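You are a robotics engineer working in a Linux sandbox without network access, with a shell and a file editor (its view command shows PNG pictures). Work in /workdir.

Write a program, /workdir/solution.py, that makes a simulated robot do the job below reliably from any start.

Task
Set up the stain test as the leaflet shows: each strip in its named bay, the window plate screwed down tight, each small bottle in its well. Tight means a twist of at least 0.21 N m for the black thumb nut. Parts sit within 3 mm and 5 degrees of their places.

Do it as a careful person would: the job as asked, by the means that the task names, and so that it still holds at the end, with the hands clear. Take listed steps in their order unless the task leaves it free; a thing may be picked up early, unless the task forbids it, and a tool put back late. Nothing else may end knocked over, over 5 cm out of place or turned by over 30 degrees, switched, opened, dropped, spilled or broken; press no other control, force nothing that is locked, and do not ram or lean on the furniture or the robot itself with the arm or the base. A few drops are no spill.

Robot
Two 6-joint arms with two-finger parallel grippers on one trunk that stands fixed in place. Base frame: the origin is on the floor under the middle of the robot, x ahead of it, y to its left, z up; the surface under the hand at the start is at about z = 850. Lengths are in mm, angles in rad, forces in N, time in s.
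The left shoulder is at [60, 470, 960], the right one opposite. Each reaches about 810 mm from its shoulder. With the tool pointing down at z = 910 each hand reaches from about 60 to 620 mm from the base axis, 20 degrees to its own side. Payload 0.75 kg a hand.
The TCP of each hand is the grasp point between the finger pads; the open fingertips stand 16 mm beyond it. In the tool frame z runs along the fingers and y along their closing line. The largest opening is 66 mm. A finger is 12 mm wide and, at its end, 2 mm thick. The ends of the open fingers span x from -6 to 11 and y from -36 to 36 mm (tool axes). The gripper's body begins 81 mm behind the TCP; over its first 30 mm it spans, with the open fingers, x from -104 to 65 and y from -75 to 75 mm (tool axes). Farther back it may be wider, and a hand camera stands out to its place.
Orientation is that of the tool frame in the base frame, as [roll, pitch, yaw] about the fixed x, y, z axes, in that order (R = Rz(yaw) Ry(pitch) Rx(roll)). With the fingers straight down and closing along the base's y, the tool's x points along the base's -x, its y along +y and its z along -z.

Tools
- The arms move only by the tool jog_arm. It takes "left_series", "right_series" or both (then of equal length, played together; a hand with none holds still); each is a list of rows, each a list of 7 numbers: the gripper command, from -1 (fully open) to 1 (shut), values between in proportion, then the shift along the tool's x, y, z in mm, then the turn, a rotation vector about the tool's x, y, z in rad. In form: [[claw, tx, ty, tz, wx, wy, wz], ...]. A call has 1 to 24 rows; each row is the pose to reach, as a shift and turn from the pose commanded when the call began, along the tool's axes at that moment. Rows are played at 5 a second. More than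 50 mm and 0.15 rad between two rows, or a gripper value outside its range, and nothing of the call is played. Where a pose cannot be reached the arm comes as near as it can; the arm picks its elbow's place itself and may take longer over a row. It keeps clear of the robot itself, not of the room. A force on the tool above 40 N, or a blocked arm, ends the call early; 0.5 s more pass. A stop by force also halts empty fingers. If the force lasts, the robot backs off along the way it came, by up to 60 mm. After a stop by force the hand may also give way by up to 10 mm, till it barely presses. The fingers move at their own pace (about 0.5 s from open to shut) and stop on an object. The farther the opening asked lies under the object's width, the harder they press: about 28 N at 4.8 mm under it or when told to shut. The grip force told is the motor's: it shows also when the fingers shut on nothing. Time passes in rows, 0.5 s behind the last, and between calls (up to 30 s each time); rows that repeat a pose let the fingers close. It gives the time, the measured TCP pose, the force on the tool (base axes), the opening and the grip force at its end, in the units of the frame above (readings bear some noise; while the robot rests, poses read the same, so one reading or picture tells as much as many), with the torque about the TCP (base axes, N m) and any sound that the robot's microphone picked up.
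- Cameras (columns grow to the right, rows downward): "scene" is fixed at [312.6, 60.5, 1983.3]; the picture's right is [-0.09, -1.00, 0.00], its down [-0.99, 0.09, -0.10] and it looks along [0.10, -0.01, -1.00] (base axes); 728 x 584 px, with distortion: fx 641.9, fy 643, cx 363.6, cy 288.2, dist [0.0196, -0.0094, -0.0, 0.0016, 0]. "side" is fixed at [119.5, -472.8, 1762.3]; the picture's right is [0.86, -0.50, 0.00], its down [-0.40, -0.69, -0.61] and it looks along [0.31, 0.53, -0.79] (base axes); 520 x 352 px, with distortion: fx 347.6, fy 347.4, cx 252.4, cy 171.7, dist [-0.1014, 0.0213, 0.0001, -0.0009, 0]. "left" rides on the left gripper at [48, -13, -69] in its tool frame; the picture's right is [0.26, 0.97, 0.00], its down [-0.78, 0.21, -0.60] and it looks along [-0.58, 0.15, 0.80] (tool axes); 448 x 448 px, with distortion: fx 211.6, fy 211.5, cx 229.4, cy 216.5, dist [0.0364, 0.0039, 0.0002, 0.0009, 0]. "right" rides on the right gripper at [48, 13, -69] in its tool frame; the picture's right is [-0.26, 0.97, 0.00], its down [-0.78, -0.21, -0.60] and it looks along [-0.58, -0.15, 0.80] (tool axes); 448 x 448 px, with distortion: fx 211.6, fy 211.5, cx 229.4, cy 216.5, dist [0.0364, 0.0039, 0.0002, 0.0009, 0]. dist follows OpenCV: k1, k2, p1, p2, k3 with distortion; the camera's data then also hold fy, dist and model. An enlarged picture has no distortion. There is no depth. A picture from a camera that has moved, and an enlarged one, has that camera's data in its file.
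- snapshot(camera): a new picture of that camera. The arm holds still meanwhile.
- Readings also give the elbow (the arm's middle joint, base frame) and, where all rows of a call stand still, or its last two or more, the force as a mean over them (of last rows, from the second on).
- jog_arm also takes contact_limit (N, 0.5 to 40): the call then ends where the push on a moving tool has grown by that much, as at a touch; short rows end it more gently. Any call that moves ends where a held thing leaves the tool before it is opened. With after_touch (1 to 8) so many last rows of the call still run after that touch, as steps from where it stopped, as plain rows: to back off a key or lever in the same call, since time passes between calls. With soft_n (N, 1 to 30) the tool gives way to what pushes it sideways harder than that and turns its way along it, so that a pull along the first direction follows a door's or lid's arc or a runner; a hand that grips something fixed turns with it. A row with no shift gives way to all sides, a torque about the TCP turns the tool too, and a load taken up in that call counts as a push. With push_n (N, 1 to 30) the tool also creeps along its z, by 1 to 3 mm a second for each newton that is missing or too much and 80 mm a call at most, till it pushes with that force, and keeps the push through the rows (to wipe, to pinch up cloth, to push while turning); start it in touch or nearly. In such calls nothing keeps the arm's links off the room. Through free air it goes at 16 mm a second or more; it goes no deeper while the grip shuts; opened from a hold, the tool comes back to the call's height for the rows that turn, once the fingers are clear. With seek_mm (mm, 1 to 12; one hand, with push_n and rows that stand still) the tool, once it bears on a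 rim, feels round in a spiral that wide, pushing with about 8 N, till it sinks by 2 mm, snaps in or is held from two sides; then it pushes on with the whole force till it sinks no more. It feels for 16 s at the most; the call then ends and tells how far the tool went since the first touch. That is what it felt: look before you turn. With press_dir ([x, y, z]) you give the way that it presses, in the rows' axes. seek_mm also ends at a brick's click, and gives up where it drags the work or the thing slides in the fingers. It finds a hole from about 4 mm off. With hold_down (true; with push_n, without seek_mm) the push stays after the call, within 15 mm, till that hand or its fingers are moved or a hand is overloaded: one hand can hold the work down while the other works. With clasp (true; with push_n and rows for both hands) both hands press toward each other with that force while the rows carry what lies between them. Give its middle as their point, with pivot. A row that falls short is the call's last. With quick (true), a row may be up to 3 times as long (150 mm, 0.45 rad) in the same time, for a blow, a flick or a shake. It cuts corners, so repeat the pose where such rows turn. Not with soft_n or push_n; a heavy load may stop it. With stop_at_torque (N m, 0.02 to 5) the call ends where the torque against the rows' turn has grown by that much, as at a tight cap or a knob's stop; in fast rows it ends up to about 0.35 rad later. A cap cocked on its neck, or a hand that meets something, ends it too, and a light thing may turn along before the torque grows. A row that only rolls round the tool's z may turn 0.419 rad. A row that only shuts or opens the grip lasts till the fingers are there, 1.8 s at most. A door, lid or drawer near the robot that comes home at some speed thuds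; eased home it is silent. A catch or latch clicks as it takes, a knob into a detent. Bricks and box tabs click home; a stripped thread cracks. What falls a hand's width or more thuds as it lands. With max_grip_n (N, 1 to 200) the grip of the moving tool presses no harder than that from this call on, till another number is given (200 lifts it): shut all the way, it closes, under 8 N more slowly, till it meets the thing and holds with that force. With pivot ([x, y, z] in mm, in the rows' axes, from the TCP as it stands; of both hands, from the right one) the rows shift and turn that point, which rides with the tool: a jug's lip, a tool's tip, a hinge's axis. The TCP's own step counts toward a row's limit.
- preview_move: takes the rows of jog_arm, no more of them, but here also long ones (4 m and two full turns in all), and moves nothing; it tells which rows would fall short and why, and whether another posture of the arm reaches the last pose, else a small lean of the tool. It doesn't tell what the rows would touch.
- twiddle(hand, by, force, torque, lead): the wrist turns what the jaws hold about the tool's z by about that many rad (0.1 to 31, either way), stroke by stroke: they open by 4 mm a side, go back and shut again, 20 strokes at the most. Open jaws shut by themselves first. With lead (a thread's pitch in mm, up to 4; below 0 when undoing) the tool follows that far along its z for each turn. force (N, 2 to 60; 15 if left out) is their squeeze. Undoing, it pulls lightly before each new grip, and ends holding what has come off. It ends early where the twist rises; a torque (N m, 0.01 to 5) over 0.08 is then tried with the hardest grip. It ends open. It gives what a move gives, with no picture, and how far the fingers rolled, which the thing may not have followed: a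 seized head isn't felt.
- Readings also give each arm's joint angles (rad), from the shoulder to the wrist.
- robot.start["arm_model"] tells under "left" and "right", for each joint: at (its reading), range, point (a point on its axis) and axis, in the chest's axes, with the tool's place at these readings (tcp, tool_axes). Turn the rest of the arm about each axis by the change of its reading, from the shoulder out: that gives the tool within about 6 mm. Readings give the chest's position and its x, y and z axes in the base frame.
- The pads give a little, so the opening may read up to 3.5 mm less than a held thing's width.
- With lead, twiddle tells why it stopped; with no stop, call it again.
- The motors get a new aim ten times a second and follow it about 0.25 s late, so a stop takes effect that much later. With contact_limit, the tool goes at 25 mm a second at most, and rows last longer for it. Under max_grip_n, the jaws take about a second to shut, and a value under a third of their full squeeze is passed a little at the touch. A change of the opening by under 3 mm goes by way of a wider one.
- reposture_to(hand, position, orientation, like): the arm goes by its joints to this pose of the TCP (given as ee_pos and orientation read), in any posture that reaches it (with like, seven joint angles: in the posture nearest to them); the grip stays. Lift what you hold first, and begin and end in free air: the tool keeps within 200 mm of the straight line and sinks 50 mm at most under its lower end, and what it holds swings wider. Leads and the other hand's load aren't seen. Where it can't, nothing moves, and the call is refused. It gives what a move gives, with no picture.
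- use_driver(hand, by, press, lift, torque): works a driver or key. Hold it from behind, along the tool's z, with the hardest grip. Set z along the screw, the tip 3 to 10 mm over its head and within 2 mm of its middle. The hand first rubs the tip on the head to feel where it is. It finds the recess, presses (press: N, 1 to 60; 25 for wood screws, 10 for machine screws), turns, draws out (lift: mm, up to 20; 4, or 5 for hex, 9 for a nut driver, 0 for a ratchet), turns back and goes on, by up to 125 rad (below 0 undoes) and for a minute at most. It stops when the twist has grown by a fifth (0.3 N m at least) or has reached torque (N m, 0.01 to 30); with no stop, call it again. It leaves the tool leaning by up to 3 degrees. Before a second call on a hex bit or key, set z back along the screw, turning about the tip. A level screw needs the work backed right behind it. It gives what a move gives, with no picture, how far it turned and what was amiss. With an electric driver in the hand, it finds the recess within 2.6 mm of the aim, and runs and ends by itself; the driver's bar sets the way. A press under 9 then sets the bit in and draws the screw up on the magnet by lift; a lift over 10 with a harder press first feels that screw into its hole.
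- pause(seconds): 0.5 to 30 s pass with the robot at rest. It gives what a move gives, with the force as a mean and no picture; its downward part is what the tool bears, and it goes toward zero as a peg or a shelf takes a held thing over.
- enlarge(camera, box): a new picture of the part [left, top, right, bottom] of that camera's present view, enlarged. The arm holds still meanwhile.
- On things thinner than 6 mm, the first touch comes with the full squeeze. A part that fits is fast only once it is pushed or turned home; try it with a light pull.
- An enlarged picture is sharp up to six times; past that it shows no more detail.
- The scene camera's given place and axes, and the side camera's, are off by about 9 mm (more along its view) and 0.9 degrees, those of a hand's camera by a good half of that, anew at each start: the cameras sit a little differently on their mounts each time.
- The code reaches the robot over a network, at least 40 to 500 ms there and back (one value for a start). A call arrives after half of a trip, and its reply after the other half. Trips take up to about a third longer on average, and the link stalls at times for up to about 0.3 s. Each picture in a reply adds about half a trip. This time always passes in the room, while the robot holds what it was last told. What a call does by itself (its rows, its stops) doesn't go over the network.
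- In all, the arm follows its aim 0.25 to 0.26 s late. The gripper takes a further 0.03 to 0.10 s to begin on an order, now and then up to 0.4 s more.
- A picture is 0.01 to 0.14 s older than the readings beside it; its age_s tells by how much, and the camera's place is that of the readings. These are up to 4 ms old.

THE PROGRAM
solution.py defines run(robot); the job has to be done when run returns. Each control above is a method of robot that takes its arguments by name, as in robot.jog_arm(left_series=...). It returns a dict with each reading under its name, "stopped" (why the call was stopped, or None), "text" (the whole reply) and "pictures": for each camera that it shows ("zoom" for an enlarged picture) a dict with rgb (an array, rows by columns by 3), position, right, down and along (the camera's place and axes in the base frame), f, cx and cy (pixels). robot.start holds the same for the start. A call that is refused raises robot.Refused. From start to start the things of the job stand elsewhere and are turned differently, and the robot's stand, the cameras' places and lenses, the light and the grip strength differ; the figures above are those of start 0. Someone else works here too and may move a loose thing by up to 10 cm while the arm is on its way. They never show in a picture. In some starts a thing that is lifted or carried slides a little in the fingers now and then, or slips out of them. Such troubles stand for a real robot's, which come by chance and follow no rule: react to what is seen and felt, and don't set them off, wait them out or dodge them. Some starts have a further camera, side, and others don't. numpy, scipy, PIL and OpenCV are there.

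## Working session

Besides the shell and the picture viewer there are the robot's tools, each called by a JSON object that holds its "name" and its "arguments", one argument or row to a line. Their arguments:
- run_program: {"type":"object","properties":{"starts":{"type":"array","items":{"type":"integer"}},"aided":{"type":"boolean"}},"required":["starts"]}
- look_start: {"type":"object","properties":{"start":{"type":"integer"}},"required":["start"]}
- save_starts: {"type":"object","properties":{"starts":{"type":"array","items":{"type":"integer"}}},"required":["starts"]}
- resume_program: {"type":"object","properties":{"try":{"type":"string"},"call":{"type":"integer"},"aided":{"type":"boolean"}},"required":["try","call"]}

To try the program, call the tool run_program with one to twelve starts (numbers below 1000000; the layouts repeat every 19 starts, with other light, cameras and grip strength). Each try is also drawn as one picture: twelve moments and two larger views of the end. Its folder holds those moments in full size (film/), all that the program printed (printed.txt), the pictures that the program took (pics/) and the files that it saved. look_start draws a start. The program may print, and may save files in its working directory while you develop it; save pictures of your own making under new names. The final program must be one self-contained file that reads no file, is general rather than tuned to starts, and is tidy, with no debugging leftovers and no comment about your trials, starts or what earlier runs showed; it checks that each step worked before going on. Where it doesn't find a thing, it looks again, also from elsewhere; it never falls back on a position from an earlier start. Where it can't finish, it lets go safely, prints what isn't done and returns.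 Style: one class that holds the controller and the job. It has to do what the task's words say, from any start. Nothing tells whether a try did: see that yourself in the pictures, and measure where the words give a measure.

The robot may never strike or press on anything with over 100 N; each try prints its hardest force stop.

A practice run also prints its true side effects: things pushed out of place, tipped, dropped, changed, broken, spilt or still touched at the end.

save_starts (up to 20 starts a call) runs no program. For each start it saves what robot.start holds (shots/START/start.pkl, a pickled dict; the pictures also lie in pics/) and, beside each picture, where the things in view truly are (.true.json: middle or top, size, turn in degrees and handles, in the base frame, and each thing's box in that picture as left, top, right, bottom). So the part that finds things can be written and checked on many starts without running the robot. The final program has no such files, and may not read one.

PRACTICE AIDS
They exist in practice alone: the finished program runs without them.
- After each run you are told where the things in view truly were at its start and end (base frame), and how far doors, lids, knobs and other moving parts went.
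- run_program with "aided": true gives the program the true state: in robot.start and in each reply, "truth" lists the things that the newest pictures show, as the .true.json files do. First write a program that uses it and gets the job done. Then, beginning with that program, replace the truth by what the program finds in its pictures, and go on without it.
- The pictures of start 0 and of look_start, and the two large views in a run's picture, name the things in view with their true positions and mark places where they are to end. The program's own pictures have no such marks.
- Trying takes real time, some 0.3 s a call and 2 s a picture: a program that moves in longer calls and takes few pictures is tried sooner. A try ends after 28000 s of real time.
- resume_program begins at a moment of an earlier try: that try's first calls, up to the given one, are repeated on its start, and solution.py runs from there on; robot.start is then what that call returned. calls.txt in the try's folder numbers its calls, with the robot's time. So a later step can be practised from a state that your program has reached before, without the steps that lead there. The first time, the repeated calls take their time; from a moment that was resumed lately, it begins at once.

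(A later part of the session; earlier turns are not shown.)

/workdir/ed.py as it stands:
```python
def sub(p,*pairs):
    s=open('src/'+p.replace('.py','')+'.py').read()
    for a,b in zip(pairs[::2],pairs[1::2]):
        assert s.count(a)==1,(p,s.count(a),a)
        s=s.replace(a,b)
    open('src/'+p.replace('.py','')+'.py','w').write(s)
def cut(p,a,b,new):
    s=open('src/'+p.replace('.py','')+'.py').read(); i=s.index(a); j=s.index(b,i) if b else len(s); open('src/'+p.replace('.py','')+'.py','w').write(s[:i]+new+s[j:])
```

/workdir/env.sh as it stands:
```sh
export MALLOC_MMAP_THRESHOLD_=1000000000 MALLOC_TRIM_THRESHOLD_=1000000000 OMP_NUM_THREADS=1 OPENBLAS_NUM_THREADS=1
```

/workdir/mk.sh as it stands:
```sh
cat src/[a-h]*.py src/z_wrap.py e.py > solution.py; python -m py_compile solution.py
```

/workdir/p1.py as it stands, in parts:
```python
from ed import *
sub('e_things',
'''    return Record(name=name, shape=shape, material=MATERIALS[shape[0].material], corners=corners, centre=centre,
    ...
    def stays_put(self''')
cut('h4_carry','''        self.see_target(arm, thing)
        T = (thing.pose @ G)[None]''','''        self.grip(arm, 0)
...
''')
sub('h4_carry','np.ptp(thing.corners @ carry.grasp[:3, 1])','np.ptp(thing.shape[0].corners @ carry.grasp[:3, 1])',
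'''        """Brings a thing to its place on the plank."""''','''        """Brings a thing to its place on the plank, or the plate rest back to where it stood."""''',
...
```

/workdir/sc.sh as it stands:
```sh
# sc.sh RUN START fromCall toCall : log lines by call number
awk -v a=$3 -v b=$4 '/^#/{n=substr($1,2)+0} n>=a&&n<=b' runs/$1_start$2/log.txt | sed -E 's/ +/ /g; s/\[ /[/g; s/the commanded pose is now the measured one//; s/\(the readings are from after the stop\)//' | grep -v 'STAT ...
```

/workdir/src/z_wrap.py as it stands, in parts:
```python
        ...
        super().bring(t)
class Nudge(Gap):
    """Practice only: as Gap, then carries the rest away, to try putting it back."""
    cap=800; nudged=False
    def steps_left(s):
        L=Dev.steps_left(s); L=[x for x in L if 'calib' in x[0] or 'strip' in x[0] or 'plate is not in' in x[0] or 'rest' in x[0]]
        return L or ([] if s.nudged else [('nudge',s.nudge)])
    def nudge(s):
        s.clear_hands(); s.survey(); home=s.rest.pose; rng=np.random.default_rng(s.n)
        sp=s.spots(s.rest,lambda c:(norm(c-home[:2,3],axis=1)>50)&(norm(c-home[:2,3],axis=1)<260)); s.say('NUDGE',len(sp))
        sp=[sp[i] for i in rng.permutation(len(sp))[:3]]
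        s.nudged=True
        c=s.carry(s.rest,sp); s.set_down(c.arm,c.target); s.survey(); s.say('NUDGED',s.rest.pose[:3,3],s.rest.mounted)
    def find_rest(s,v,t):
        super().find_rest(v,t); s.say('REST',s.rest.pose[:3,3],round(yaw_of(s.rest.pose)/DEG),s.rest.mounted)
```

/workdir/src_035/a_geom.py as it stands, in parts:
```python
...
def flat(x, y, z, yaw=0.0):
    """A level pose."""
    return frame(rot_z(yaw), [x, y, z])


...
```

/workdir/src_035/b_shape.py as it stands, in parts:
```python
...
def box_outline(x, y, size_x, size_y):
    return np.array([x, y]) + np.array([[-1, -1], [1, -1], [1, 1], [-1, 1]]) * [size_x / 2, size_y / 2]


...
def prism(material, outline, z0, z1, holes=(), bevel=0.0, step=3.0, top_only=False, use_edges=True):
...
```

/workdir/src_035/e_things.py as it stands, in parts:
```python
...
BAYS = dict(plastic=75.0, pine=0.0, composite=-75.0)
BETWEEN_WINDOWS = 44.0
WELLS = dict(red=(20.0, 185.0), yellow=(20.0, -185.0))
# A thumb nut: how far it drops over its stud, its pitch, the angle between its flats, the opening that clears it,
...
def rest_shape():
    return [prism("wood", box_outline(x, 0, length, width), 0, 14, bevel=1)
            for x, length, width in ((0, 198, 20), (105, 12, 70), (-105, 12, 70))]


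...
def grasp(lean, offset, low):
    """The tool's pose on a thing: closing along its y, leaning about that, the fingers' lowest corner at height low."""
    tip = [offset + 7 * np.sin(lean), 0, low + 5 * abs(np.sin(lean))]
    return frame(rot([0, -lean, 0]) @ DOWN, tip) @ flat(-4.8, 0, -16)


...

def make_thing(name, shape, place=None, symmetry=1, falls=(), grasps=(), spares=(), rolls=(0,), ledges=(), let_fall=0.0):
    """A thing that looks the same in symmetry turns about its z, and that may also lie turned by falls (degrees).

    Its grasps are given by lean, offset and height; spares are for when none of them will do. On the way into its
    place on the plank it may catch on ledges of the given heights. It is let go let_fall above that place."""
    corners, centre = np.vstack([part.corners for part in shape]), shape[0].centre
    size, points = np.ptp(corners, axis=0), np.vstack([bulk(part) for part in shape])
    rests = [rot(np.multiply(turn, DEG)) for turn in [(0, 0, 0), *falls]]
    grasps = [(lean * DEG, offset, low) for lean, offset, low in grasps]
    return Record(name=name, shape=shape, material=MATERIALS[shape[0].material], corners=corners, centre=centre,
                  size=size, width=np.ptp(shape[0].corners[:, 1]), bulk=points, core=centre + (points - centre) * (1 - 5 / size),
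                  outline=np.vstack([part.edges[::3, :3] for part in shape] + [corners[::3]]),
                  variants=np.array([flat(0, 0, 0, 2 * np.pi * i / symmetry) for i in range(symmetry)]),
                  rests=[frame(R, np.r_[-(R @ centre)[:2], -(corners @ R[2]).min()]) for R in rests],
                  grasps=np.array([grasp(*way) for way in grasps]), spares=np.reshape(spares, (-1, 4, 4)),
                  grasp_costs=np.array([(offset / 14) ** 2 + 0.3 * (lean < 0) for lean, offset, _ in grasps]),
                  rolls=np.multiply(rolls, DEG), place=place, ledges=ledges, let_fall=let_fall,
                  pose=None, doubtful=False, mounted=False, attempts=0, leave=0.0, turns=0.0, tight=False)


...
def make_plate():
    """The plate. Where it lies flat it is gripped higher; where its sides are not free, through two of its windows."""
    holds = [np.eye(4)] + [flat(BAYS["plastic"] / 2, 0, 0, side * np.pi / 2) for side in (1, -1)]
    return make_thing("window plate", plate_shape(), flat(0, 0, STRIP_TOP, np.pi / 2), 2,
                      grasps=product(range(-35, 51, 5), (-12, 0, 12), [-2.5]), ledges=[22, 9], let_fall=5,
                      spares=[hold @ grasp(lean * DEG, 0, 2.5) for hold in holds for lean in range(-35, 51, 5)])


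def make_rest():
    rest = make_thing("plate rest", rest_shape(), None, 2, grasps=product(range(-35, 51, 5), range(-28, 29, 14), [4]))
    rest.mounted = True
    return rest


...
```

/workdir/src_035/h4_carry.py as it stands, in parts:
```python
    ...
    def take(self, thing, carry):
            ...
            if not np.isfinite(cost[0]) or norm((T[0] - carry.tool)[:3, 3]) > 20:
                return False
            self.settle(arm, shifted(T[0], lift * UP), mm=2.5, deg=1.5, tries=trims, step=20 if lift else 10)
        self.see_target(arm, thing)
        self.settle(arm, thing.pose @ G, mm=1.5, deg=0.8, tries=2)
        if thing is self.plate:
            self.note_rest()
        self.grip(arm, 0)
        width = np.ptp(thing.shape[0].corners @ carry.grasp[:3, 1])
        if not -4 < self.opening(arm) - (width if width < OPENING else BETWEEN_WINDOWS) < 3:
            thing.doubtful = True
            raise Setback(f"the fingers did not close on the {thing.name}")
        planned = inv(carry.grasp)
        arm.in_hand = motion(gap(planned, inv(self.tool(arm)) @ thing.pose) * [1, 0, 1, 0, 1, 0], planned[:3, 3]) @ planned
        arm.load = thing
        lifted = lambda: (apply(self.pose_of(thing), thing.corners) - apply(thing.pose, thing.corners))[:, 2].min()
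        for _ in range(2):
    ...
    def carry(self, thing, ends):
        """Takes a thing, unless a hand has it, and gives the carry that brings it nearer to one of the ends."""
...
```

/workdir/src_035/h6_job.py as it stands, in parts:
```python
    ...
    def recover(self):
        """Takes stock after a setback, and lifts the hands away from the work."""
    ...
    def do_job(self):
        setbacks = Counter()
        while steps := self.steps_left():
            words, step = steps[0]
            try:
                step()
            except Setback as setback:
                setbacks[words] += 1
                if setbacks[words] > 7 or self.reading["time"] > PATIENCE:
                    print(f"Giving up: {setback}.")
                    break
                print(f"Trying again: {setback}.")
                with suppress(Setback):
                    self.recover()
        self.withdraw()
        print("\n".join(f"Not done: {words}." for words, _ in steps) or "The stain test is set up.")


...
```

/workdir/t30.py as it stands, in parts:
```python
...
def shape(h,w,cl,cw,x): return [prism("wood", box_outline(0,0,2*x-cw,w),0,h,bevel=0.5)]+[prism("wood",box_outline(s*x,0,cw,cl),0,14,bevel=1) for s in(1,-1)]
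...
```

```bash
cd /workdir; . ./env.sh; cat > p2.py <<'EOF'
from ed import *
sub('e_things',
'''    return [prism("wood", box_outline(x, 0, length, width), 0, 14, bevel=1)
            for x, length, width in ((0, 198, 20), (105, 12, 70), (-105, 12, 70))]''',
'''    return [prism("wood", box_outline(x, 0, length, width), 0, height, bevel=0.8)
            for x, length, width, height in ((0, 198, 16, 4), (105, 12, 70, 14), (-105, 12, 70, 14))]''',
'BETWEEN_WINDOWS = 44.0\n','',
'''def make_thing(name, shape, place=None, symmetry=1, falls=(), grasps=(), spares=(), rolls=(0,), ledges=(), let_fall=0.0):
    """A thing that looks the same in symmetry turns about its z, and that may also lie turned by falls (degrees).

    Its grasps are given by lean, offset and height; spares are for when none of them will do. On the way into its
    place on the plank it may catch on ledges of the given heights. It is let go let_fall above that place."""''',
'''def make_thing(name, shape, place=None, symmetry=1, falls=(), grasps=(), holds=(np.eye(4),), spares=(), web=0.0,
               rolls=(0,), ledges=(), let_fall=0.0):
    """A thing that looks the same in symmetry turns about its z, and that may also lie turned by falls (degrees).

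    Its grasps are given by lean, offset and height at each of its holds; spares are for when none of them will do.
    Where it is wider than the fingers open, they hold a web of it. On the way into its place on the plank it may
    catch on ledges of the given heights. It is let go let_fall above that place."""''',
'''grasps=np.array([grasp(*way) for way in grasps]), spares=np.reshape(spares, (-1, 4, 4)),
                  grasp_costs=np.array([(offset / 14) ** 2 + 0.3 * (lean < 0) for lean, offset, _ in grasps]),
''','''grasps=np.array([hold @ grasp(*way) for hold in holds for way in grasps]),
                  grasp_costs=np.tile([(offset / 14) ** 2 + 0.3 * (lean < 0) for lean, offset, _ in grasps], len(holds)),
                  spares=np.reshape(spares, (-1, 4, 4)), web=web,
''',
'''ledges=[22, 9], let_fall=5,''','''ledges=[22, 9], let_fall=5, web=44,''',
'''    rest = make_thing("plate rest", rest_shape(), None, 2, grasps=product(range(-35, 51, 5), range(-28, 29, 14), [4]))
''','''    """The plate's rest, which is gripped by one of its cross bars."""
    rest = make_thing("plate rest", rest_shape(), None, 2, grasps=product(range(-35, 51, 5), (-14, 0, 14), [7]), web=12,
                      holds=[flat(105, 0, 0, side * np.pi / 2) for side in (1, -1)])
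''')
sub('h4_carry','np.ptp(thing.shape[0].corners @ carry.grasp[:3, 1])','np.ptp(thing.corners @ carry.grasp[:3, 1])','BETWEEN_WINDOWS','thing.web')
sub('h6_job','''                setbacks[words] += 1
''','''                setbacks[words] += 1
                with suppress(Setback):
                    self.recover()
''','''                print(f"Trying again: {setback}.")
                with suppress(Setback):
                    self.recover()
''','''                print(f"Trying again: {setback}.")
''')
EOF
python p2.py; sh mk.sh; python lint.py | tail -3 | cut -c1-100; sh sc.sh 036 200 53 200 | grep -vE 'swing|see plank' | cut -c1-130; ls runs/036_start200/*.pkl | grep case | tr '\n' ' '; cat t25.py
```

```text
unused globals []
undefined attrs set() unused set()
2065 lines; long: [(198, 130), (295, 123), (350, 121), (364, 123), (583, 121), (620, 123), (655, 129
#53 t97 DROP plastic strip [-104.4 91.6 55. ]
#54 t98 grip 66 66.0 0.0
#59 t106 TRACK plastic strip
#67 t125 INSPECT plastic strip 15 2 sc0.98 -> (array([-100.9, 88.3, 23.8]), 84, 41) 13.6s
#75 t154 INSPECT plastic strip 10 2 sc1.10 -> (array([-100.9, 88.4, 23.3]), -98, 137) 10.5s
#83 t180 INSPECT plastic strip 2 2 sc0.97 -> (array([-101. , 88.2, 24.3]), -96, 139) 11.5s
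#83 t180 MISFIT plastic 93.4 13.7 
#83 t180 TRACKED plastic strip False TRUE [-101, 88, 25] y-6 t42
#83 t180 PLAN plastic strip None 0.9s
#84 t194 DRAG plastic strip 84 [-87. -201. 0.] right lean 25 goal [-179.5 -113.6 36. ]
#87 t201 see plastic [-0.7 -0.6 -0.4 -0.1 -0.1 0.3] sh0.67 n69 
#89 t204 settle 2 [-0.3 0.1 1.9 0.3 -0.2 -0.1] bias [0 -27 -2 0 -6 1]
#97 t226 grip 66.0 66.2 0.0
#100 t232 search window (array([352.2, 56. , 864. ]), 75, 0) sh0.94
#100 t232 TRACK plastic strip
#108 t251 INSPECT plastic strip 19 2 sc0.81 -> (array([-193.8, 27.7, 47.6]), 76, 97) 12.8s
#116 t280 INSPECT plastic strip 4 2 sc1.22 -> (array([-127.8, 90.4, 25.5]), 76, 53) 3.4s
#116 t280 MISFIT plastic 138.9 0.3 
#116 t280 TRACKED plastic strip False TRUE [-128, 90, 27] y-14 t54
#116 t280 PLAN plastic strip None 1.1s
#117 t286 DRAG plastic strip 57 [0. -168. 0.] right lean 20 goal [-137.5 -75.1 20.1]
#120 t292 see plastic [-0.2 0.3 -0.6 0. 0.2 0.1] sh0.97 n105 
#123 t297 settle 3 [0.4 -0.3 1.3 0.3 -0.1 0.3] bias [2 -22 -11 -1 -3 -2]
#130 t314 grip 66.0 66.0 0.0
#133 t320 search window (array([321.5, 65.8, 864. ]), 67, 0) sh0.40
#133 t320 TRACK plastic strip
#141 t338 INSPECT plastic strip 13 2 sc0.90 -> (array([-178.6, 187.3, 45. ]), 68, 87) 11.7s
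#149 t366 INSPECT plastic strip 17 2 sc0.95 -> (array([-229.9, 30.2, 34.4]), 67, 0) 13.2s
#157 t394 INSPECT plastic strip 5 2 sc0.73 -> (array([-197.7, 127.1, 73.5]), -177, 91) 11.8s
#157 t394 MISFIT plastic 234.3 -17.9 
#157 t394 TRACKED plastic strip False TRUE [-160, 99, 27] y-23 t62
#157 t394 PLAN plastic strip left n1 c8.0 lean 35 off 0 to [515.6 26.4 890. ] 0.5s
#160 t411 see plastic [-6.5 4.6 -0.3 0.1 0.1 -0.2] sh0.30 n23 FAIL
Trying again: the plastic strip is not where it was.
#167 t421 TRACK plastic strip
#175 t438 INSPECT plastic strip 13 2 sc0.87 -> (array([-180.2, 185.5, 50.6]), 70, 87) 13.2s
#183 t467 INSPECT plastic strip 18 2 sc0.95 -> (array([-229.4, 34.4, 43.9]), -112, 14) 14.4s
#191 t496 INSPECT plastic strip 5 2 sc0.74 -> (array([-196.6, 129.1, 69.7]), -177, 91) 10.9s
#191 t496 MISFIT plastic 230.7 5.3 
#191 t496 TRACKED plastic strip False TRUE [-160, 99, 27] y-23 t62
#191 t496 PLAN plastic strip left n1 c6.8 lean 40 off -0 to [515.6 26.5 890. ] 0.4s
#194 t512 see plastic [-8.2 3.7 -0.2 0. 0.1 2.8] sh0.35 n28 FAIL
Trying again: the plastic strip is not where it was.
runs/036_start200/case0067.pkl runs/036_start200/case0075.pkl runs/036_start200/case0083.pkl runs/036_start200/case0108.pkl runs/036_start200/case0116.pkl runs/036_start200/case0141.pkl runs/036_start200/case0149.pkl runs/036_start200/case0157.pkl runs/036_start200/case0175.pkl runs/036_start200/case0183.pkl runs/036_start200/case0191.pkl runs/036_start200/case0209.pkl runs/036_start200/case0217.pkl runs/036_start200/case0225.pkl runs/036_start200/case0243.pkl runs/036_start200/case0251.pkl runs/036_start200/case0259.pkl runs/036_start200/case0277.pkl runs/036_start200/case0285.pkl runs/036_start200/case0293.pkl runs/036_start200/case0311.pkl runs/036_start200/case0319.pkl runs/036_start200/case0327.pkl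 runs/036_start200/case0345.pkl runs/036_start200/case0353.pkl runs/036_start200/case0361.pkl runs/036_start200/case0379.pkl runs/036_start200/case0387.pkl runs/036_start200/case0395.pkl from t23 import *
def show(d,j,t,p,marks=None,w=325):
    v=d['scene']; T=true(d,t); c=T[0]+np.r_[d['plank'][:2,3],850] if T else d['at']; c=(c+d['at'])/2 if norm(c-d['at'])<200 else c
    px=project(v,c)[0].astype(int); r=80; crop=lambda im,k: cv2.resize(np.pad(im,((r*k,r*k),(r*k,r*k),(0,0)))[px[1]*k:(px[1]+2*r)*k,px[0]*k:(px[0]+2*r)*k],(w,w),interpolation=cv2.INTER_AREA)
    B=[(t.shape,p)] if p is not None else None
    im=draw(v,B,j.backdrop(t),k=2) if B else cv2.resize(v.rgb[...,::-1],None,fx=2,fy=2)
    m=np.dstack([(np.float32(d['marks'] if marks is None else marks)*255).astype(np.uint8)]*3)
    out=[crop(im,2),crop(m,1)]+[cv2.resize(draw(u,B,j.backdrop(t),k=1) if B else u.rgb[...,::-1],(w,w),interpolation=cv2.INTER_AREA) for u in d['views']]
    return np.hstack(out+[np.zeros((w,w,3),np.uint8)]*(4-len(out)))
if __name__=='__main__':
    rows=[]
    for a in sys.argv[1:]:
        r,s,n=(['031']+a.split(':'))[-3:]; d,j,t=load('runs/%s_start%s/case%04d.pkl'%(r,s,int(n))); rows.append(show(d,j,t,d['result']))
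    cv2.imwrite('v/a.png',np.vstack(rows))
```

```bash
cd /workdir; . ./env.sh; python t25.py 036:200:75 036:200:116 036:200:149 036:200:157 2>&1 | tail -3
```

```text
(no output)
```

View /workdir/v/a.png

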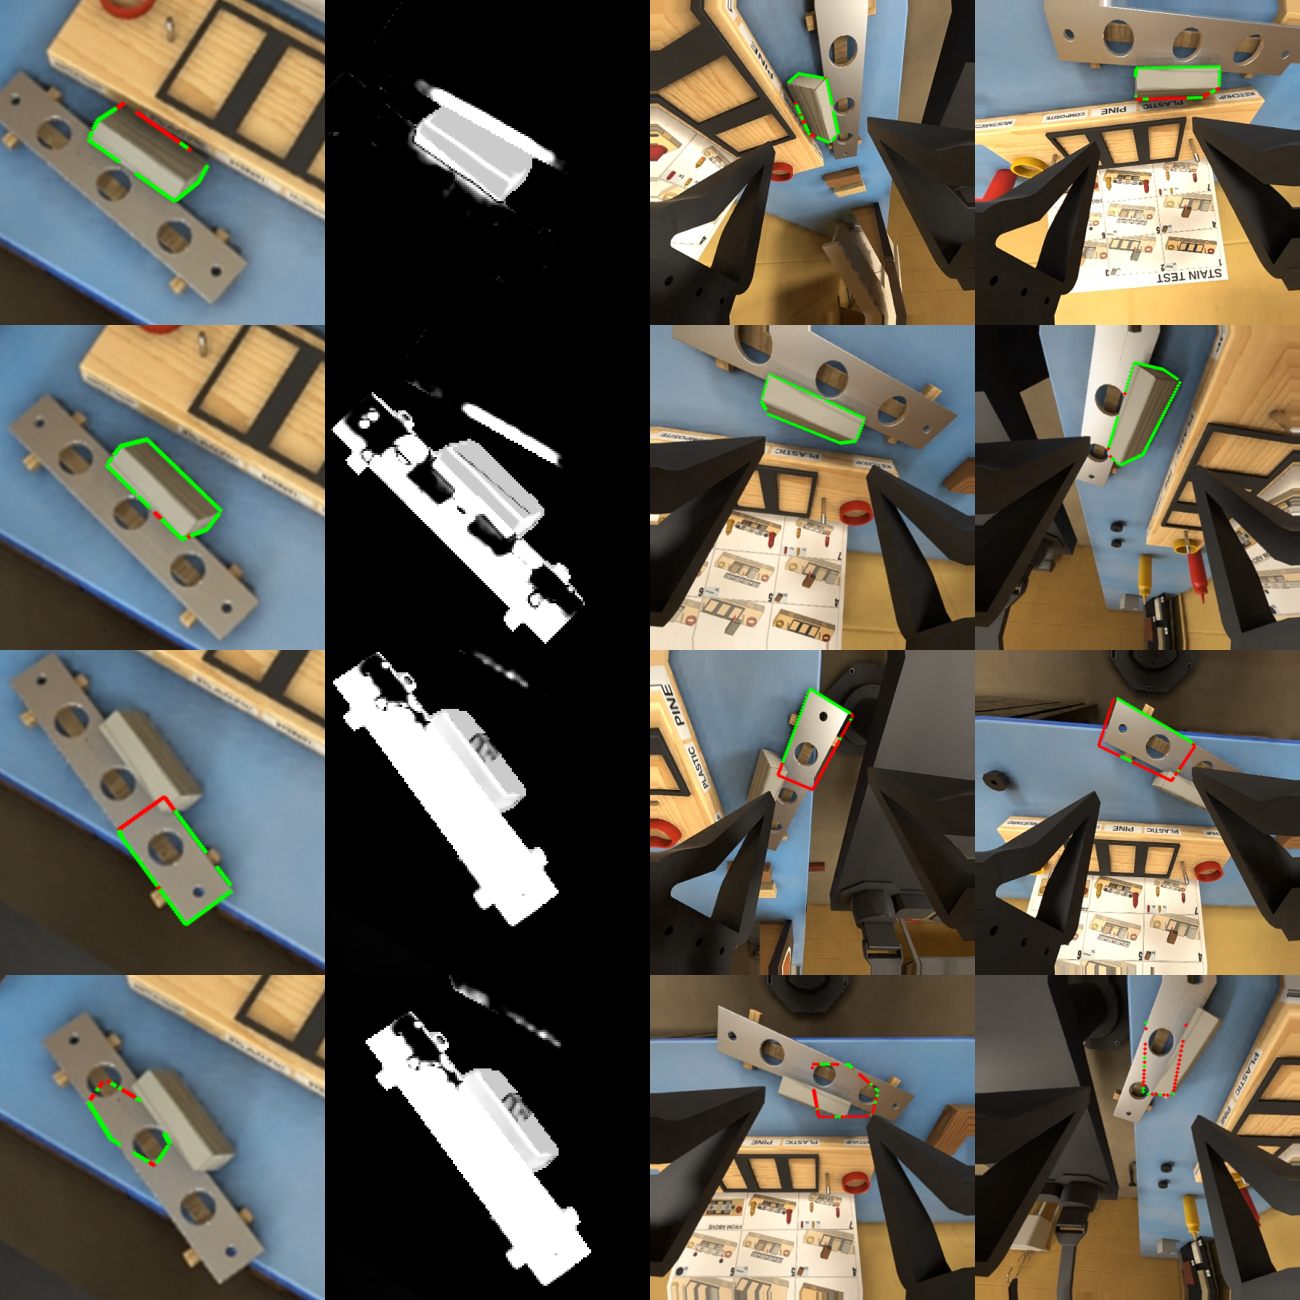

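```bash
cd /workdir; . ./env.sh; sed -i 's/^class Nudge(Gap):/class Nudge(Dev):/' src/z_wrap.py; sed -i 's/"""Practice only: as Gap, then/"""Practice only: /' src/z_wrap.py; sh mk.sh
```

```text
(no output)
```

{"name": "run_program", "arguments": {
  "starts": [220,221,222,223],
  "aided": true
}}

```text
start 220: the program ran to its end; ended at 400 s after 290 calls; force stops 0; side effects: none; picture: runs/037_start220/film.png
truly, at the start (base frame, mm): plastic test strip middle [558.0, 286.0, 862.0], turned -155.0 degrees; pine test strip middle [418.0, 406.0, 862.0], turned -139.0 degrees; composite test strip middle [300.0, 174.0, 862.0], turned -2.0 degrees; window plate middle [306.0, -136.0, 868.0], turned -95.0 degrees; small ketchup bottle middle [508.0, -369.0, 920.0], turned 86.0 degrees; small mustard bottle middle [367.0, -363.0, 920.0], turned -30.0 degrees; black thumb nut middle [286.0, -371.0, 859.0], turned -72.0 degrees; black thumb nut middle [510.0, -276.0, 859.0], turned 132.0 degrees; plate rest middle [306.0, -136.0, 857.0], turned -95.0 degrees; stain test plank middle [460.0, -10.0, 894.0], turned -90.0 degrees; stain test leaflet middle [669.0, -93.0, 983.0], turned -92.0 degrees
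truly, at the end (base frame, mm): plastic test strip middle [460.0, 65.0, 903.0], turned -90.0 degrees; pine test strip middle [460.0, -10.0, 903.0], turned 90.0 degrees; composite test strip middle [461.0, -84.0, 903.0], turned -90.0 degrees; window plate middle [460.0, -10.0, 920.0], turned 90.0 degrees; small ketchup bottle middle [508.0, -369.0, 920.0], turned 86.0 degrees; small mustard bottle middle [367.0, -363.0, 920.0], turned -30.0 degrees; black thumb nut middle [286.0, -371.0, 859.0], turned -72.0 degrees; black thumb nut middle [510.0, -276.0, 859.0], turned 132.0 degrees; plate rest middle [306.0, -137.0, 857.0], turned -95.0 degrees

start 221: the program ran to its end; ended at 346 s after 251 calls; force stops 0; side effects: none; picture: runs/037_start221/film.png
truly, at the start (base frame, mm): plastic test strip middle [317.0, 462.0, 862.0], turned -77.0 degrees; pine test strip middle [558.0, 422.0, 862.0], turned -105.0 degrees; composite test strip middle [319.0, 331.0, 862.0], turned -78.0 degrees; window plate middle [310.0, -19.0, 868.0], turned -92.0 degrees; small ketchup bottle middle [322.0, -210.0, 920.0], turned 148.0 degrees; small mustard bottle middle [378.0, -329.0, 920.0], turned 96.0 degrees; black thumb nut middle [424.0, -258.0, 859.0], turned -75.0 degrees; black thumb nut middle [291.0, -297.0, 859.0], turned -50.0 degrees; plate rest middle [310.0, -19.0, 857.0], turned -92.0 degrees; stain test plank middle [460.0, 40.0, 894.0], turned -90.0 degrees; stain test leaflet middle [653.0, 13.0, 983.0], turned -92.0 degrees
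truly, at the end (base frame, mm): plastic test strip middle [461.0, 115.0, 903.0], turned -90.0 degrees; pine test strip middle [460.0, 41.0, 903.0], turned -90.0 degrees; composite test strip middle [460.0, -34.0, 903.0], turned 90.0 degrees; window plate middle [459.0, 41.0, 920.0], turned -90.0 degrees; small ketchup bottle middle [322.0, -210.0, 920.0], turned 148.0 degrees; small mustard bottle middle [378.0, -329.0, 920.0], turned 96.0 degrees; black thumb nut middle [424.0, -258.0, 859.0], turned -75.0 degrees; black thumb nut middle [291.0, -297.0, 859.0], turned -50.0 degrees; plate rest middle [312.0, -20.0, 857.0], turned -92.0 degrees

start 222: the program ran to its end; ended at 349 s after 252 calls; force stops 0; side effects: none; picture: runs/037_start222/film.png
truly, at the start (base frame, mm): plastic test strip middle [581.0, 383.0, 862.0], turned -44.0 degrees; pine test strip middle [344.0, 423.0, 862.0], turned -72.0 degrees; composite test strip middle [322.0, 294.0, 862.0], turned -13.0 degrees; window plate middle [317.0, -71.0, 868.0], turned -100.0 degrees; small ketchup bottle middle [336.0, -407.0, 920.0], turned 157.0 degrees; small mustard bottle middle [315.0, -328.0, 920.0], turned 6.0 degrees; black thumb nut middle [465.0, -286.0, 859.0], turned 103.0 degrees; black thumb nut middle [509.0, -218.0, 859.0], turned -14.0 degrees; plate rest middle [317.0, -71.0, 857.0], turned -100.0 degrees; stain test plank middle [460.0, 40.0, 894.0], turned -90.0 degrees; stain test leaflet middle [656.0, 15.0, 983.0], turned -87.0 degrees
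truly, at the end (base frame, mm): plastic test strip middle [461.0, 116.0, 903.0], turned -90.0 degrees; pine test strip middle [460.0, 40.0, 903.0], turned -90.0 degrees; composite test strip middle [460.0, -35.0, 903.0], turned 90.0 degrees; window plate middle [460.0, 40.0, 920.0], turned -90.0 degrees; small ketchup bottle middle [336.0, -407.0, 920.0], turned 157.0 degrees; small mustard bottle middle [315.0, -328.0, 920.0], turned 6.0 degrees; black thumb nut middle [465.0, -286.0, 859.0], turned 103.0 degrees; black thumb nut middle [509.0, -218.0, 859.0], turned -14.0 degrees; plate rest middle [315.0, -73.0, 857.0], turned -101.0 degrees

start 223: the program ran to its end; ended at 376 s after 287 calls; force stops 0; side effects: none; picture: runs/037_start223/film.png
truly, at the start (base frame, mm): plastic test strip middle [497.0, 297.0, 862.0], turned -124.0 degrees; pine test strip middle [360.0, 369.0, 862.0], turned -114.0 degrees; composite test strip middle [321.0, 234.0, 862.0], turned -21.0 degrees; window plate middle [333.0, 2.0, 868.0], turned -90.0 degrees; small ketchup bottle middle [566.0, -322.0, 920.0], turned 45.0 degrees; small mustard bottle middle [423.0, -313.0, 920.0], turned 131.0 degrees; black thumb nut middle [318.0, -316.0, 859.0], turned -103.0 degrees; black thumb nut middle [303.0, -385.0, 859.0], turned 68.0 degrees; plate rest middle [333.0, 2.0, 857.0], turned -90.0 degrees; stain test plank middle [460.0, -10.0, 894.0], turned -90.0 degrees; stain test leaflet middle [653.0, 17.0, 983.0], turned -92.0 degrees
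truly, at the end (base frame, mm): plastic test strip middle [460.0, 64.0, 903.0], turned -90.0 degrees; pine test strip middle [460.0, -11.0, 903.0], turned 90.0 degrees; composite test strip middle [460.0, -85.0, 903.0], turned -90.0 degrees; window plate middle [459.0, -11.0, 920.0], turned -90.0 degrees; small ketchup bottle middle [566.0, -322.0, 920.0], turned 45.0 degrees; small mustard bottle middle [423.0, -313.0, 920.0], turned 131.0 degrees; black thumb nut middle [318.0, -316.0, 859.0], turned -103.0 degrees; black thumb nut middle [303.0, -385.0, 859.0], turned 68.0 degrees
```

```bash
cd /workdir; grep -E 'Trying|Giving|Not done|set up|Traceback|Error|leant|touch|FELL|DROP|DRAG|NEIGH|TRACKED|NUDGE|REST|plate rest' runs/037_start*/log.txt | sed -E 's/runs.037_start//; s/.log.txt//; s/ +/ /g; s/; the commanded.*//' | cut -c1-130; cat src/a_geom.py | sed -n 1,40p; cat src/c_vision.py | sed -n 26,240p
```

```text
220:#225 t315 REST [ 301.8 -130.7 850. ] 85 True
220:#226 t315 REST [ 301.8 -130.8 850. ] 85 True
220:#226 t315 NUDGE 5
220:#226 t315 PLAN plate rest right n1 c2.4 lean 10 off 105 to [317. 120. 850.] 0.4s
220:#240 t332 PLAN plate rest right n1 c0.7 lean 10 off 105 to [296. 120. 850.] 0.1s
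220:#257 t356 REST [297.1 120.7 850. ] -91 False
220:#257 t356 NUDGED [297.1 120.7 850. ] False
220:#258 t356 REST [297.1 120.7 850. ] -91 False
220:#258 t356 PLAN plate rest right n1 c2.4 lean 10 off 105 to [ 301.8 -129.5 850. ] 0.2s
220:#274 t377 PLAN plate rest right n1 c1.7 lean 10 off 105 to [ 301.8 -129.5 850. ] 0.1s
220:#290 t400 REST [ 301.9 -130.3 850. ] -96 True
220:The stain test is set up.
221:#191 t270 REST [307.5 -31.1 850. ] 89 True
221:#192 t270 REST [307.5 -31.1 850. ] 89 True
221:#192 t270 NUDGE 8
221:#192 t270 PLAN plate rest left n1 c2.4 lean 0 off 105 to [317. 225. 850.] 0.3s
221:#206 t287 PLAN plate rest left n1 c1.7 lean -0 off 105 to [317. 225. 850.] 0.2s
221:#222 t310 REST [316.3 225.2 850. ] 90 False
221:#222 t310 NUDGED [316.3 225.2 850. ] False
221:#223 t310 REST [316.3 225.2 850. ] 90 False
221:#223 t310 PLAN plate rest left n1 c2.4 lean 0 off 105 to [308. -31.9 850. ] 0.2s
221:#235 t325 PLAN plate rest left n1 c6.6 lean 0 off 105 to [308. -31.9 850. ] 0.1s
221:#251 t346 REST [310.3 -33.3 850. ] 88 True
221:The stain test is set up.
222:#192 t274 REST [320.2 -60.4 850. ] 80 True
222:#193 t274 REST [320.2 -60.4 850. ] 80 True
222:#193 t274 NUDGE 10
222:#193 t274 PLAN plate rest left n1 c2.3 lean 10 off 105 to [317. 183. 850.] 0.3s
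222:#206 t290 PLAN plate rest left n1 c0.6 lean 10 off 105 to [317. 183. 850.] 0.2s
222:#222 t312 REST [318.6 183.6 850. ] 90 False
222:#222 t312 NUDGED [318.6 183.6 850. ] False
222:#223 t312 REST [318.6 183.6 850. ] 90 False
222:#223 t312 PLAN plate rest left n1 c2.4 lean 10 off 105 to [319.5 -61.1 850. ] 0.2s
222:#236 t327 PLAN plate rest left n1 c0.6 lean 10 off 105 to [319.5 -61.1 850. ] 0.1s
222:#252 t349 REST [318.9 -62.7 850. ] 80 True
222:The stain test is set up.
223:#228 t302 REST [340.5 -14.8 850. ] -89 True
223:#229 t302 REST [340.5 -14.8 850. ] -89 True
223:#229 t302 NUDGE 17
223:#229 t302 PLAN plate rest left n1 c2.3 lean 10 off 105 to [359. 225. 850.] 0.3s
223:#242 t316 PLAN plate rest left n1 c0.9 lean -10 off 105 to [359. 225. 850.] 0.1s
223:#258 t340 REST [357.7 225.7 850. ] 45 False
223:#258 t340 NUDGED [357.7 225.7 850. ] False
223:#259 t340 REST [357.7 225.7 850. ] 45 False
223:#259 t340 PLAN plate rest left n1 c2.4 lean 10 off 105 to [339.1 -13.8 850. ] 0.2s
223:#271 t355 PLAN plate rest left n1 c0.7 lean 10 off 105 to [339.1 -13.8 850. ] 0.1s
223:#287 t376 REST [342.3 -14.6 850. ] 91 True
223:The stain test is set up.
import itertools
from collections import Counter
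from contextlib import suppress
from functools import partial
from itertools import compress, product
from types import SimpleNamespace as Record

import cv2
import numpy as np
from numpy.linalg import inv, norm
from scipy import ndimage
from scipy.optimize import linprog
from scipy.spatial import ConvexHull
from scipy.spatial.transform import Rotation

# ---------------------------------------------------------------- rigid motions

DEG = np.pi / 180
UP = np.array([0.0, 0.0, 1.0])


def frame(R=None, p=None):
    T = np.eye(4)
    if R is not None:
        T[:3, :3] = R
    if p is not None:
        T[:3, 3] = p
    return T


def rot(v):
    return cv2.Rodrigues(np.asarray(v, float))[0]


def rot_log(R):
    return Rotation.from_matrix(R).as_rotvec()


def rot_z(a):
    c, s = np.cos(a), np.sin(a)

def in_view(view, pixels, margin=0):
    return ((pixels >= margin) & (pixels <= view.size - 1 - margin)).all(-1)


def sample(image, pixels):
    pixels = np.asarray(pixels, np.float32)
    grid = pixels.reshape(len(pixels), -1, 2)
    values = cv2.remap(image, grid, None, cv2.INTER_LINEAR, borderMode=cv2.BORDER_REPLICATE)
    return values.reshape(pixels.shape[:-1] + image.shape[2:])


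def span_inside(planes, origin, directions):
    """Where rays enter and leave a convex body."""
    rate = directions @ planes[:, :3].T
    t = -(planes[:, :3] @ origin + planes[:, 3]) / np.where(np.abs(rate) < 1e-9, 1e-9, rate)
    entering = rate <= -1e-9
    return np.where(entering, t, -np.inf).max(1), np.where(entering, np.inf, t).min(1)


def cast(bodies, origin, directions):
    """First hit of each ray among bodies (pairs of shape and pose): distance, material and body number."""
    depth = np.full(len(directions), np.inf)
    material, owner = np.zeros(len(directions), int), np.full(len(directions), -1)
    for number, (shape, pose) in enumerate(bodies):
        o, d = apply(inv(pose), origin), directions @ pose[:3, :3]
        for part in shape:
            to = part.centre - o
            near = np.flatnonzero(to @ to - np.maximum(d @ to, 0) ** 2 < part.radius ** 2)
            enter, leave = span_inside(part.planes, o, d[near])
            for hole in part.holes:
                start, end = span_inside(hole, o, d[near])
                enter = np.where((start <= enter) & (enter < end), end, enter)
            hit = (enter < leave) & (enter > 0) & (enter < depth[near])
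            depth[near[hit]], material[near[hit]], owner[near[hit]] = enter[hit], part.material, number
    return depth, material, owner


def contrast_table():
    """For each pair of materials the change of colour that marks their border (zero: no usable border)."""
    table = np.zeros((len(MATERIALS), len(MATERIALS), 3))
    for (i, a), (j, b) in product(enumerate(MATERIALS), repeat=2):
        ca, cb = np.array(COLOURS[a], float), np.array(COLOURS[b], float)
        dark = [m in ("black", "finger") for m in (a, b)]
        if i == j or all(dark) or "steel" in (a, b) or (a == "black" and b in ("plastic", "pine", "composite")):
            continue
        if any(dark):
            table[i, j] = unit(ca - cb)
        elif a in ("red", "yellow") and b != a:
            table[i, j] = unit(unit(ca) * (unit(ca) @ cb) - cb)
        elif norm(unit(ca) - unit(cb)) > 0.13:
            table[i, j] = 1.6 * unit(unit(ca) - unit(cb))
    return table


CONTRAST = contrast_table()
METAL, FINGER, STEEL, PAPER, *BRIGHT = (MATERIALS.index(m) for m in ("metal", "finger", "steel", "paper", "red", "yellow"))


def outline_samples(view, bodies, others, limit=700):
    """The points of the bodies' outlines that the view shows, each with its normal and colour change."""
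    origin, rows, kinds = view.pose[:3, 3], [], []
    for number, (shape, pose) in enumerate(bodies):
        R = pose[:3, :3]
        for part in shape:
            e = part.edges
            rows.append(np.c_[apply(pose, e[:, :3]), e[:, 3:6] @ R.T, e[:, 6:9] @ R.T, e[:, 9:], np.arange(len(e))])
            kinds += [(number, part.material)] * len(e)
    e, kinds = np.vstack(rows), np.array(kinds)
    sight = e[:, :3] - origin
    across = np.cross(e[:, 3:6], unit(sight))
    normal = unit(across)
    facing = (normal * e[:, 6:9]).sum(1)
    crease = e[:, 9] < 0
    sideways = e[:, 6:9] - np.outer(np.ones(len(e)), bodies[0][1][:3, 2]) * (e[:, 6:9] @ bodies[0][1][:3, 2])[:, None]
    normal *= np.sign(np.where(crease, (normal * sideways).sum(1), facing))[:, None]
    distance = norm(sight, axis=1)
    lean = np.clip(e[:, 10] / np.maximum(distance * norm(across, axis=1), 1e-6), 0, 0.9)[:, None]
    inward = unit(sight - e[:, 3:6] * (sight * e[:, 3:6]).sum(1)[:, None])
    normal = normal * np.sqrt(1 - lean ** 2) - inward * lean
    points = e[:, :3] + normal * e[:, 10:11]
    pixels, depth = project(view, points)
    keep = np.flatnonzero((np.abs(facing) > e[:, 9]) & (depth > 15) & in_view(view, pixels, 4)
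                          & (norm(across, axis=1) > 0.25))
    keep = keep[np.linspace(0, len(keep) - 1, min(len(keep), 2 * limit)).astype(int)]
    points, normal, kinds, distance = points[keep], normal[keep], kinds[keep], distance[keep]
    side = np.maximum(0.6 + 0.5 * np.minimum(e[keep, 10], 2), 2.0 * distance / view.f)[:, None] * normal
    everything, n = [*bodies, *others, *((shape, view.pose @ pose) for shape, pose in view.riders)], len(points)
    probes = np.vstack([points - side, points + side, points + 2.5 * side, points - 2.0 * side])
    reach, material, owner = cast(everything, origin, unit(probes - origin))
    inner, outer = material[:n], material[n:2 * n]
    metal = ((inner == METAL) | (outer == METAL) | (outer == PAPER)) & ~np.isin(inner, BRIGHT)
    colour = CONTRAST[inner, outer]
    good = (owner[:n] == kinds[:, 0]) & (inner == kinds[:, 1]) & (reach[:n] > distance - 25)
    good &= (norm(colour, axis=1) > 0) | (metal & (outer != STEEL))
    good &= (reach[n:2 * n] > distance - 6) & (material[2 * n:3 * n] == outer) & (material[3 * n:] == inner)
    good &= (outer != FINGER) | (inner == FINGER)
    good = np.flatnonzero(good)
    good = good[np.linspace(0, len(good) - 1, min(len(good), limit)).astype(int)]
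    return Record(points=points[good], normals=normal[good], colour=colour[good], metal=metal[good],
                  index=keep[good])


def image_normals(view, points, normals):
    pixels, depth = project(view, points)
    n = normals @ view.pose[:3, :3]
    return pixels, unit(n[:, :2]), view.f / np.maximum(depth * norm(n[:, :2], axis=1), 1e-3)


def edge_response(change, samples):
    """How well changes of colour (samples by places by 3) fit the border expected at each sample."""
    return np.where(samples.metal[:, None], 0.8 * norm(change, axis=-1), np.einsum("nkc,nc->nk", change, samples.colour))


def find_edges(view, samples, D, reach):
    """Distance in pixels from each sample, moved by D, to its edge in the picture, and that edge's strength."""
    points, normals = apply(D, samples.points), samples.normals @ D[:3, :3].T
    pixels, across, scale = image_normals(view, points, normals)
    steps = np.arange(-int(reach) - 3, int(reach) + 4)
    line = pixels[:, None] + steps[None, :, None] * across[:, None]
    beside = 1.2 * across[:, None, ::-1] * [1, -1]
    profile = sum(sample(view.smooth, line + k * beside) for k in (-1, 0, 1)) / 3
    response = edge_response((profile[:, :-2] - profile[:, 2:]) / 2, samples)
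    left, mid, right = response[:, :-2], response[:, 1:-1], response[:, 2:]
    offsets = steps[2:-2]
    merit = np.where((mid >= left) & (mid > right), np.sqrt(np.maximum(mid, 0)), 0) * np.exp(-0.7 * (offsets / reach) ** 2)
    rows, best = np.arange(len(points)), merit.argmax(1)
    l, m, r = left[rows, best], mid[rows, best], right[rows, best]
    offset = offsets[best] + np.clip(0.5 * (l - r) / np.minimum(l - 2 * m + r, -1e-6), -0.5, 0.5)
    strength = np.where((merit[rows, best] > 0) & in_view(view, pixels, 3), m, 0)
    return offset, strength, points, normals * scale[:, None]


def best_shifts(view, samples, reach, count):
    """The picture shifts, up to reach pixels, at which the outline meets the most edges."""
    pick = np.linspace(0, len(samples.points) - 1, min(len(samples.points), 220)).astype(int)
    few = Record(colour=samples.colour[pick], metal=samples.metal[pick])
    pixels, across, _ = image_normals(view, samples.points[pick], samples.normals[pick])
    step = max(1.5, reach / 16)
    soft = cv2.GaussianBlur(view.smooth, (0, 0), 0.7 * step)
    axis = np.arange(-int(reach / step), int(reach / step) + 1) * step
    shifts = np.stack(np.meshgrid(axis, axis), -1).reshape(-1, 2)
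    at, probe = pixels[:, None] + shifts, 1.3 * step * across[:, None]
    response = edge_response(sample(soft, at - probe) - sample(soft, at + probe), few)
    score = (np.clip(response / 45, -0.3, 1) * in_view(view, at)).mean(0) - 0.04 * (shifts ** 2).sum(1) / reach ** 2
    score = score.reshape(len(axis), -1)
    peaks = np.flatnonzero(score == ndimage.maximum_filter(score, 5))
    return shifts[peaks[np.argsort(-score.ravel()[peaks])][:count]]


def refine(views, samples, twist, centre, prior, reaches):
    """Robust Gauss-Newton steps on the twist; returns it with the information that the edges gave."""
    information, found, total = np.zeros((6, 6)), 0.0, 0
    for reach in reaches:
        D = motion(twist, centre)
        J, offset, strength = [], [], []
        for view, s in zip(views, samples):
            if len(s.points):
                o, m, points, normals = find_edges(view, s, D, reach)
                J.append(np.c_[normals, np.cross(points - centre - twist[:3], normals)])
                offset.append(o)
                strength.append(m)
        J, offset, strength = np.vstack(J), np.concatenate(offset), np.concatenate(strength)
        trust = np.clip((strength - 1.2) / 5, 0, 1) / (0.25 + len(J) / 60)
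        step = np.zeros(6)
        for width in np.array([1.0, 0.6, 0.4, 0.3]) * max(reach, 2.5):
            weight = trust / (1 + ((offset - J @ step) / width) ** 2) ** 2 * min(1, (4 / reach) ** 2)
            information = J.T @ (J * weight[:, None])
            step = np.linalg.solve(information + prior, J.T @ (weight * offset) - prior @ twist)
        twist = twist + step
        found, total = ((strength > 2.0) / (1 + ((offset - J @ step) / 1.3) ** 4)).sum(), len(J)
    return Record(twist=twist, information=information, count=found, share=found / max(total, 1))


def fit(views, bodies, others, centre, cov, tries=3):
    """The rigid motion D of the bodies, about centre and within cov, that best explains the views.

    share is the part of the expected outline that was found, information what the edges tell of the twist."""
    centre, prior = np.asarray(centre, float), inv(cov)
    moved = lambda D: [(shape, D @ pose) for shape, pose in bodies]

    def samples_at(twist):
        D, sets = motion(twist, centre), []
        for view in views:
            s = outline_samples(view, moved(D), others)
            s.points, s.normals = apply(inv(D), s.points), s.normals @ D[:3, :3]
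            sets.append(s)
        return sets

    best = Record(twist=np.zeros(6), information=np.zeros((6, 6)), count=0.0, share=0.0, merit=-np.inf)
    first = samples_at(best.twist)
    view, s = max(zip(views, first), key=lambda pair: len(pair[1].points))
    if len(s.points) >= 8:
        middle = s.points.mean(0)
        J = view.f / project(view, middle)[1] * view.pose[:3, :2].T @ move_twist(centre, middle)[:3]
        seen = J @ cov @ J.T + 0.25 * np.eye(2)
        reach = float(np.clip(3 * np.sqrt(np.linalg.eigvalsh(seen)[-1]), 4, 0.3 * view.size[0]))
        for shift in best_shifts(view, s, reach, tries):
            twist = cov @ J.T @ np.linalg.solve(seen, shift)
            for reaches in ([min(12, 3 + reach / 3), min(8, 3 + reach / 6)], [6, 4], [3, 3]):
                sets = samples_at(twist)
                if sum(len(s.points) for s in sets) < 8:
                    break
                result = refine(views, sets, twist, centre, prior, reaches)
                twist = result.twist
            else:
                result.merit = result.share * min(1, result.count / 30) - 0.004 * twist @ prior @ twist
                best = max(best, result, key=lambda r: r.merit)
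                if best.merit > 0.8:
                    break
    best.D, best.cov = motion(best.twist, centre), inv(best.information + prior)
    return best
```

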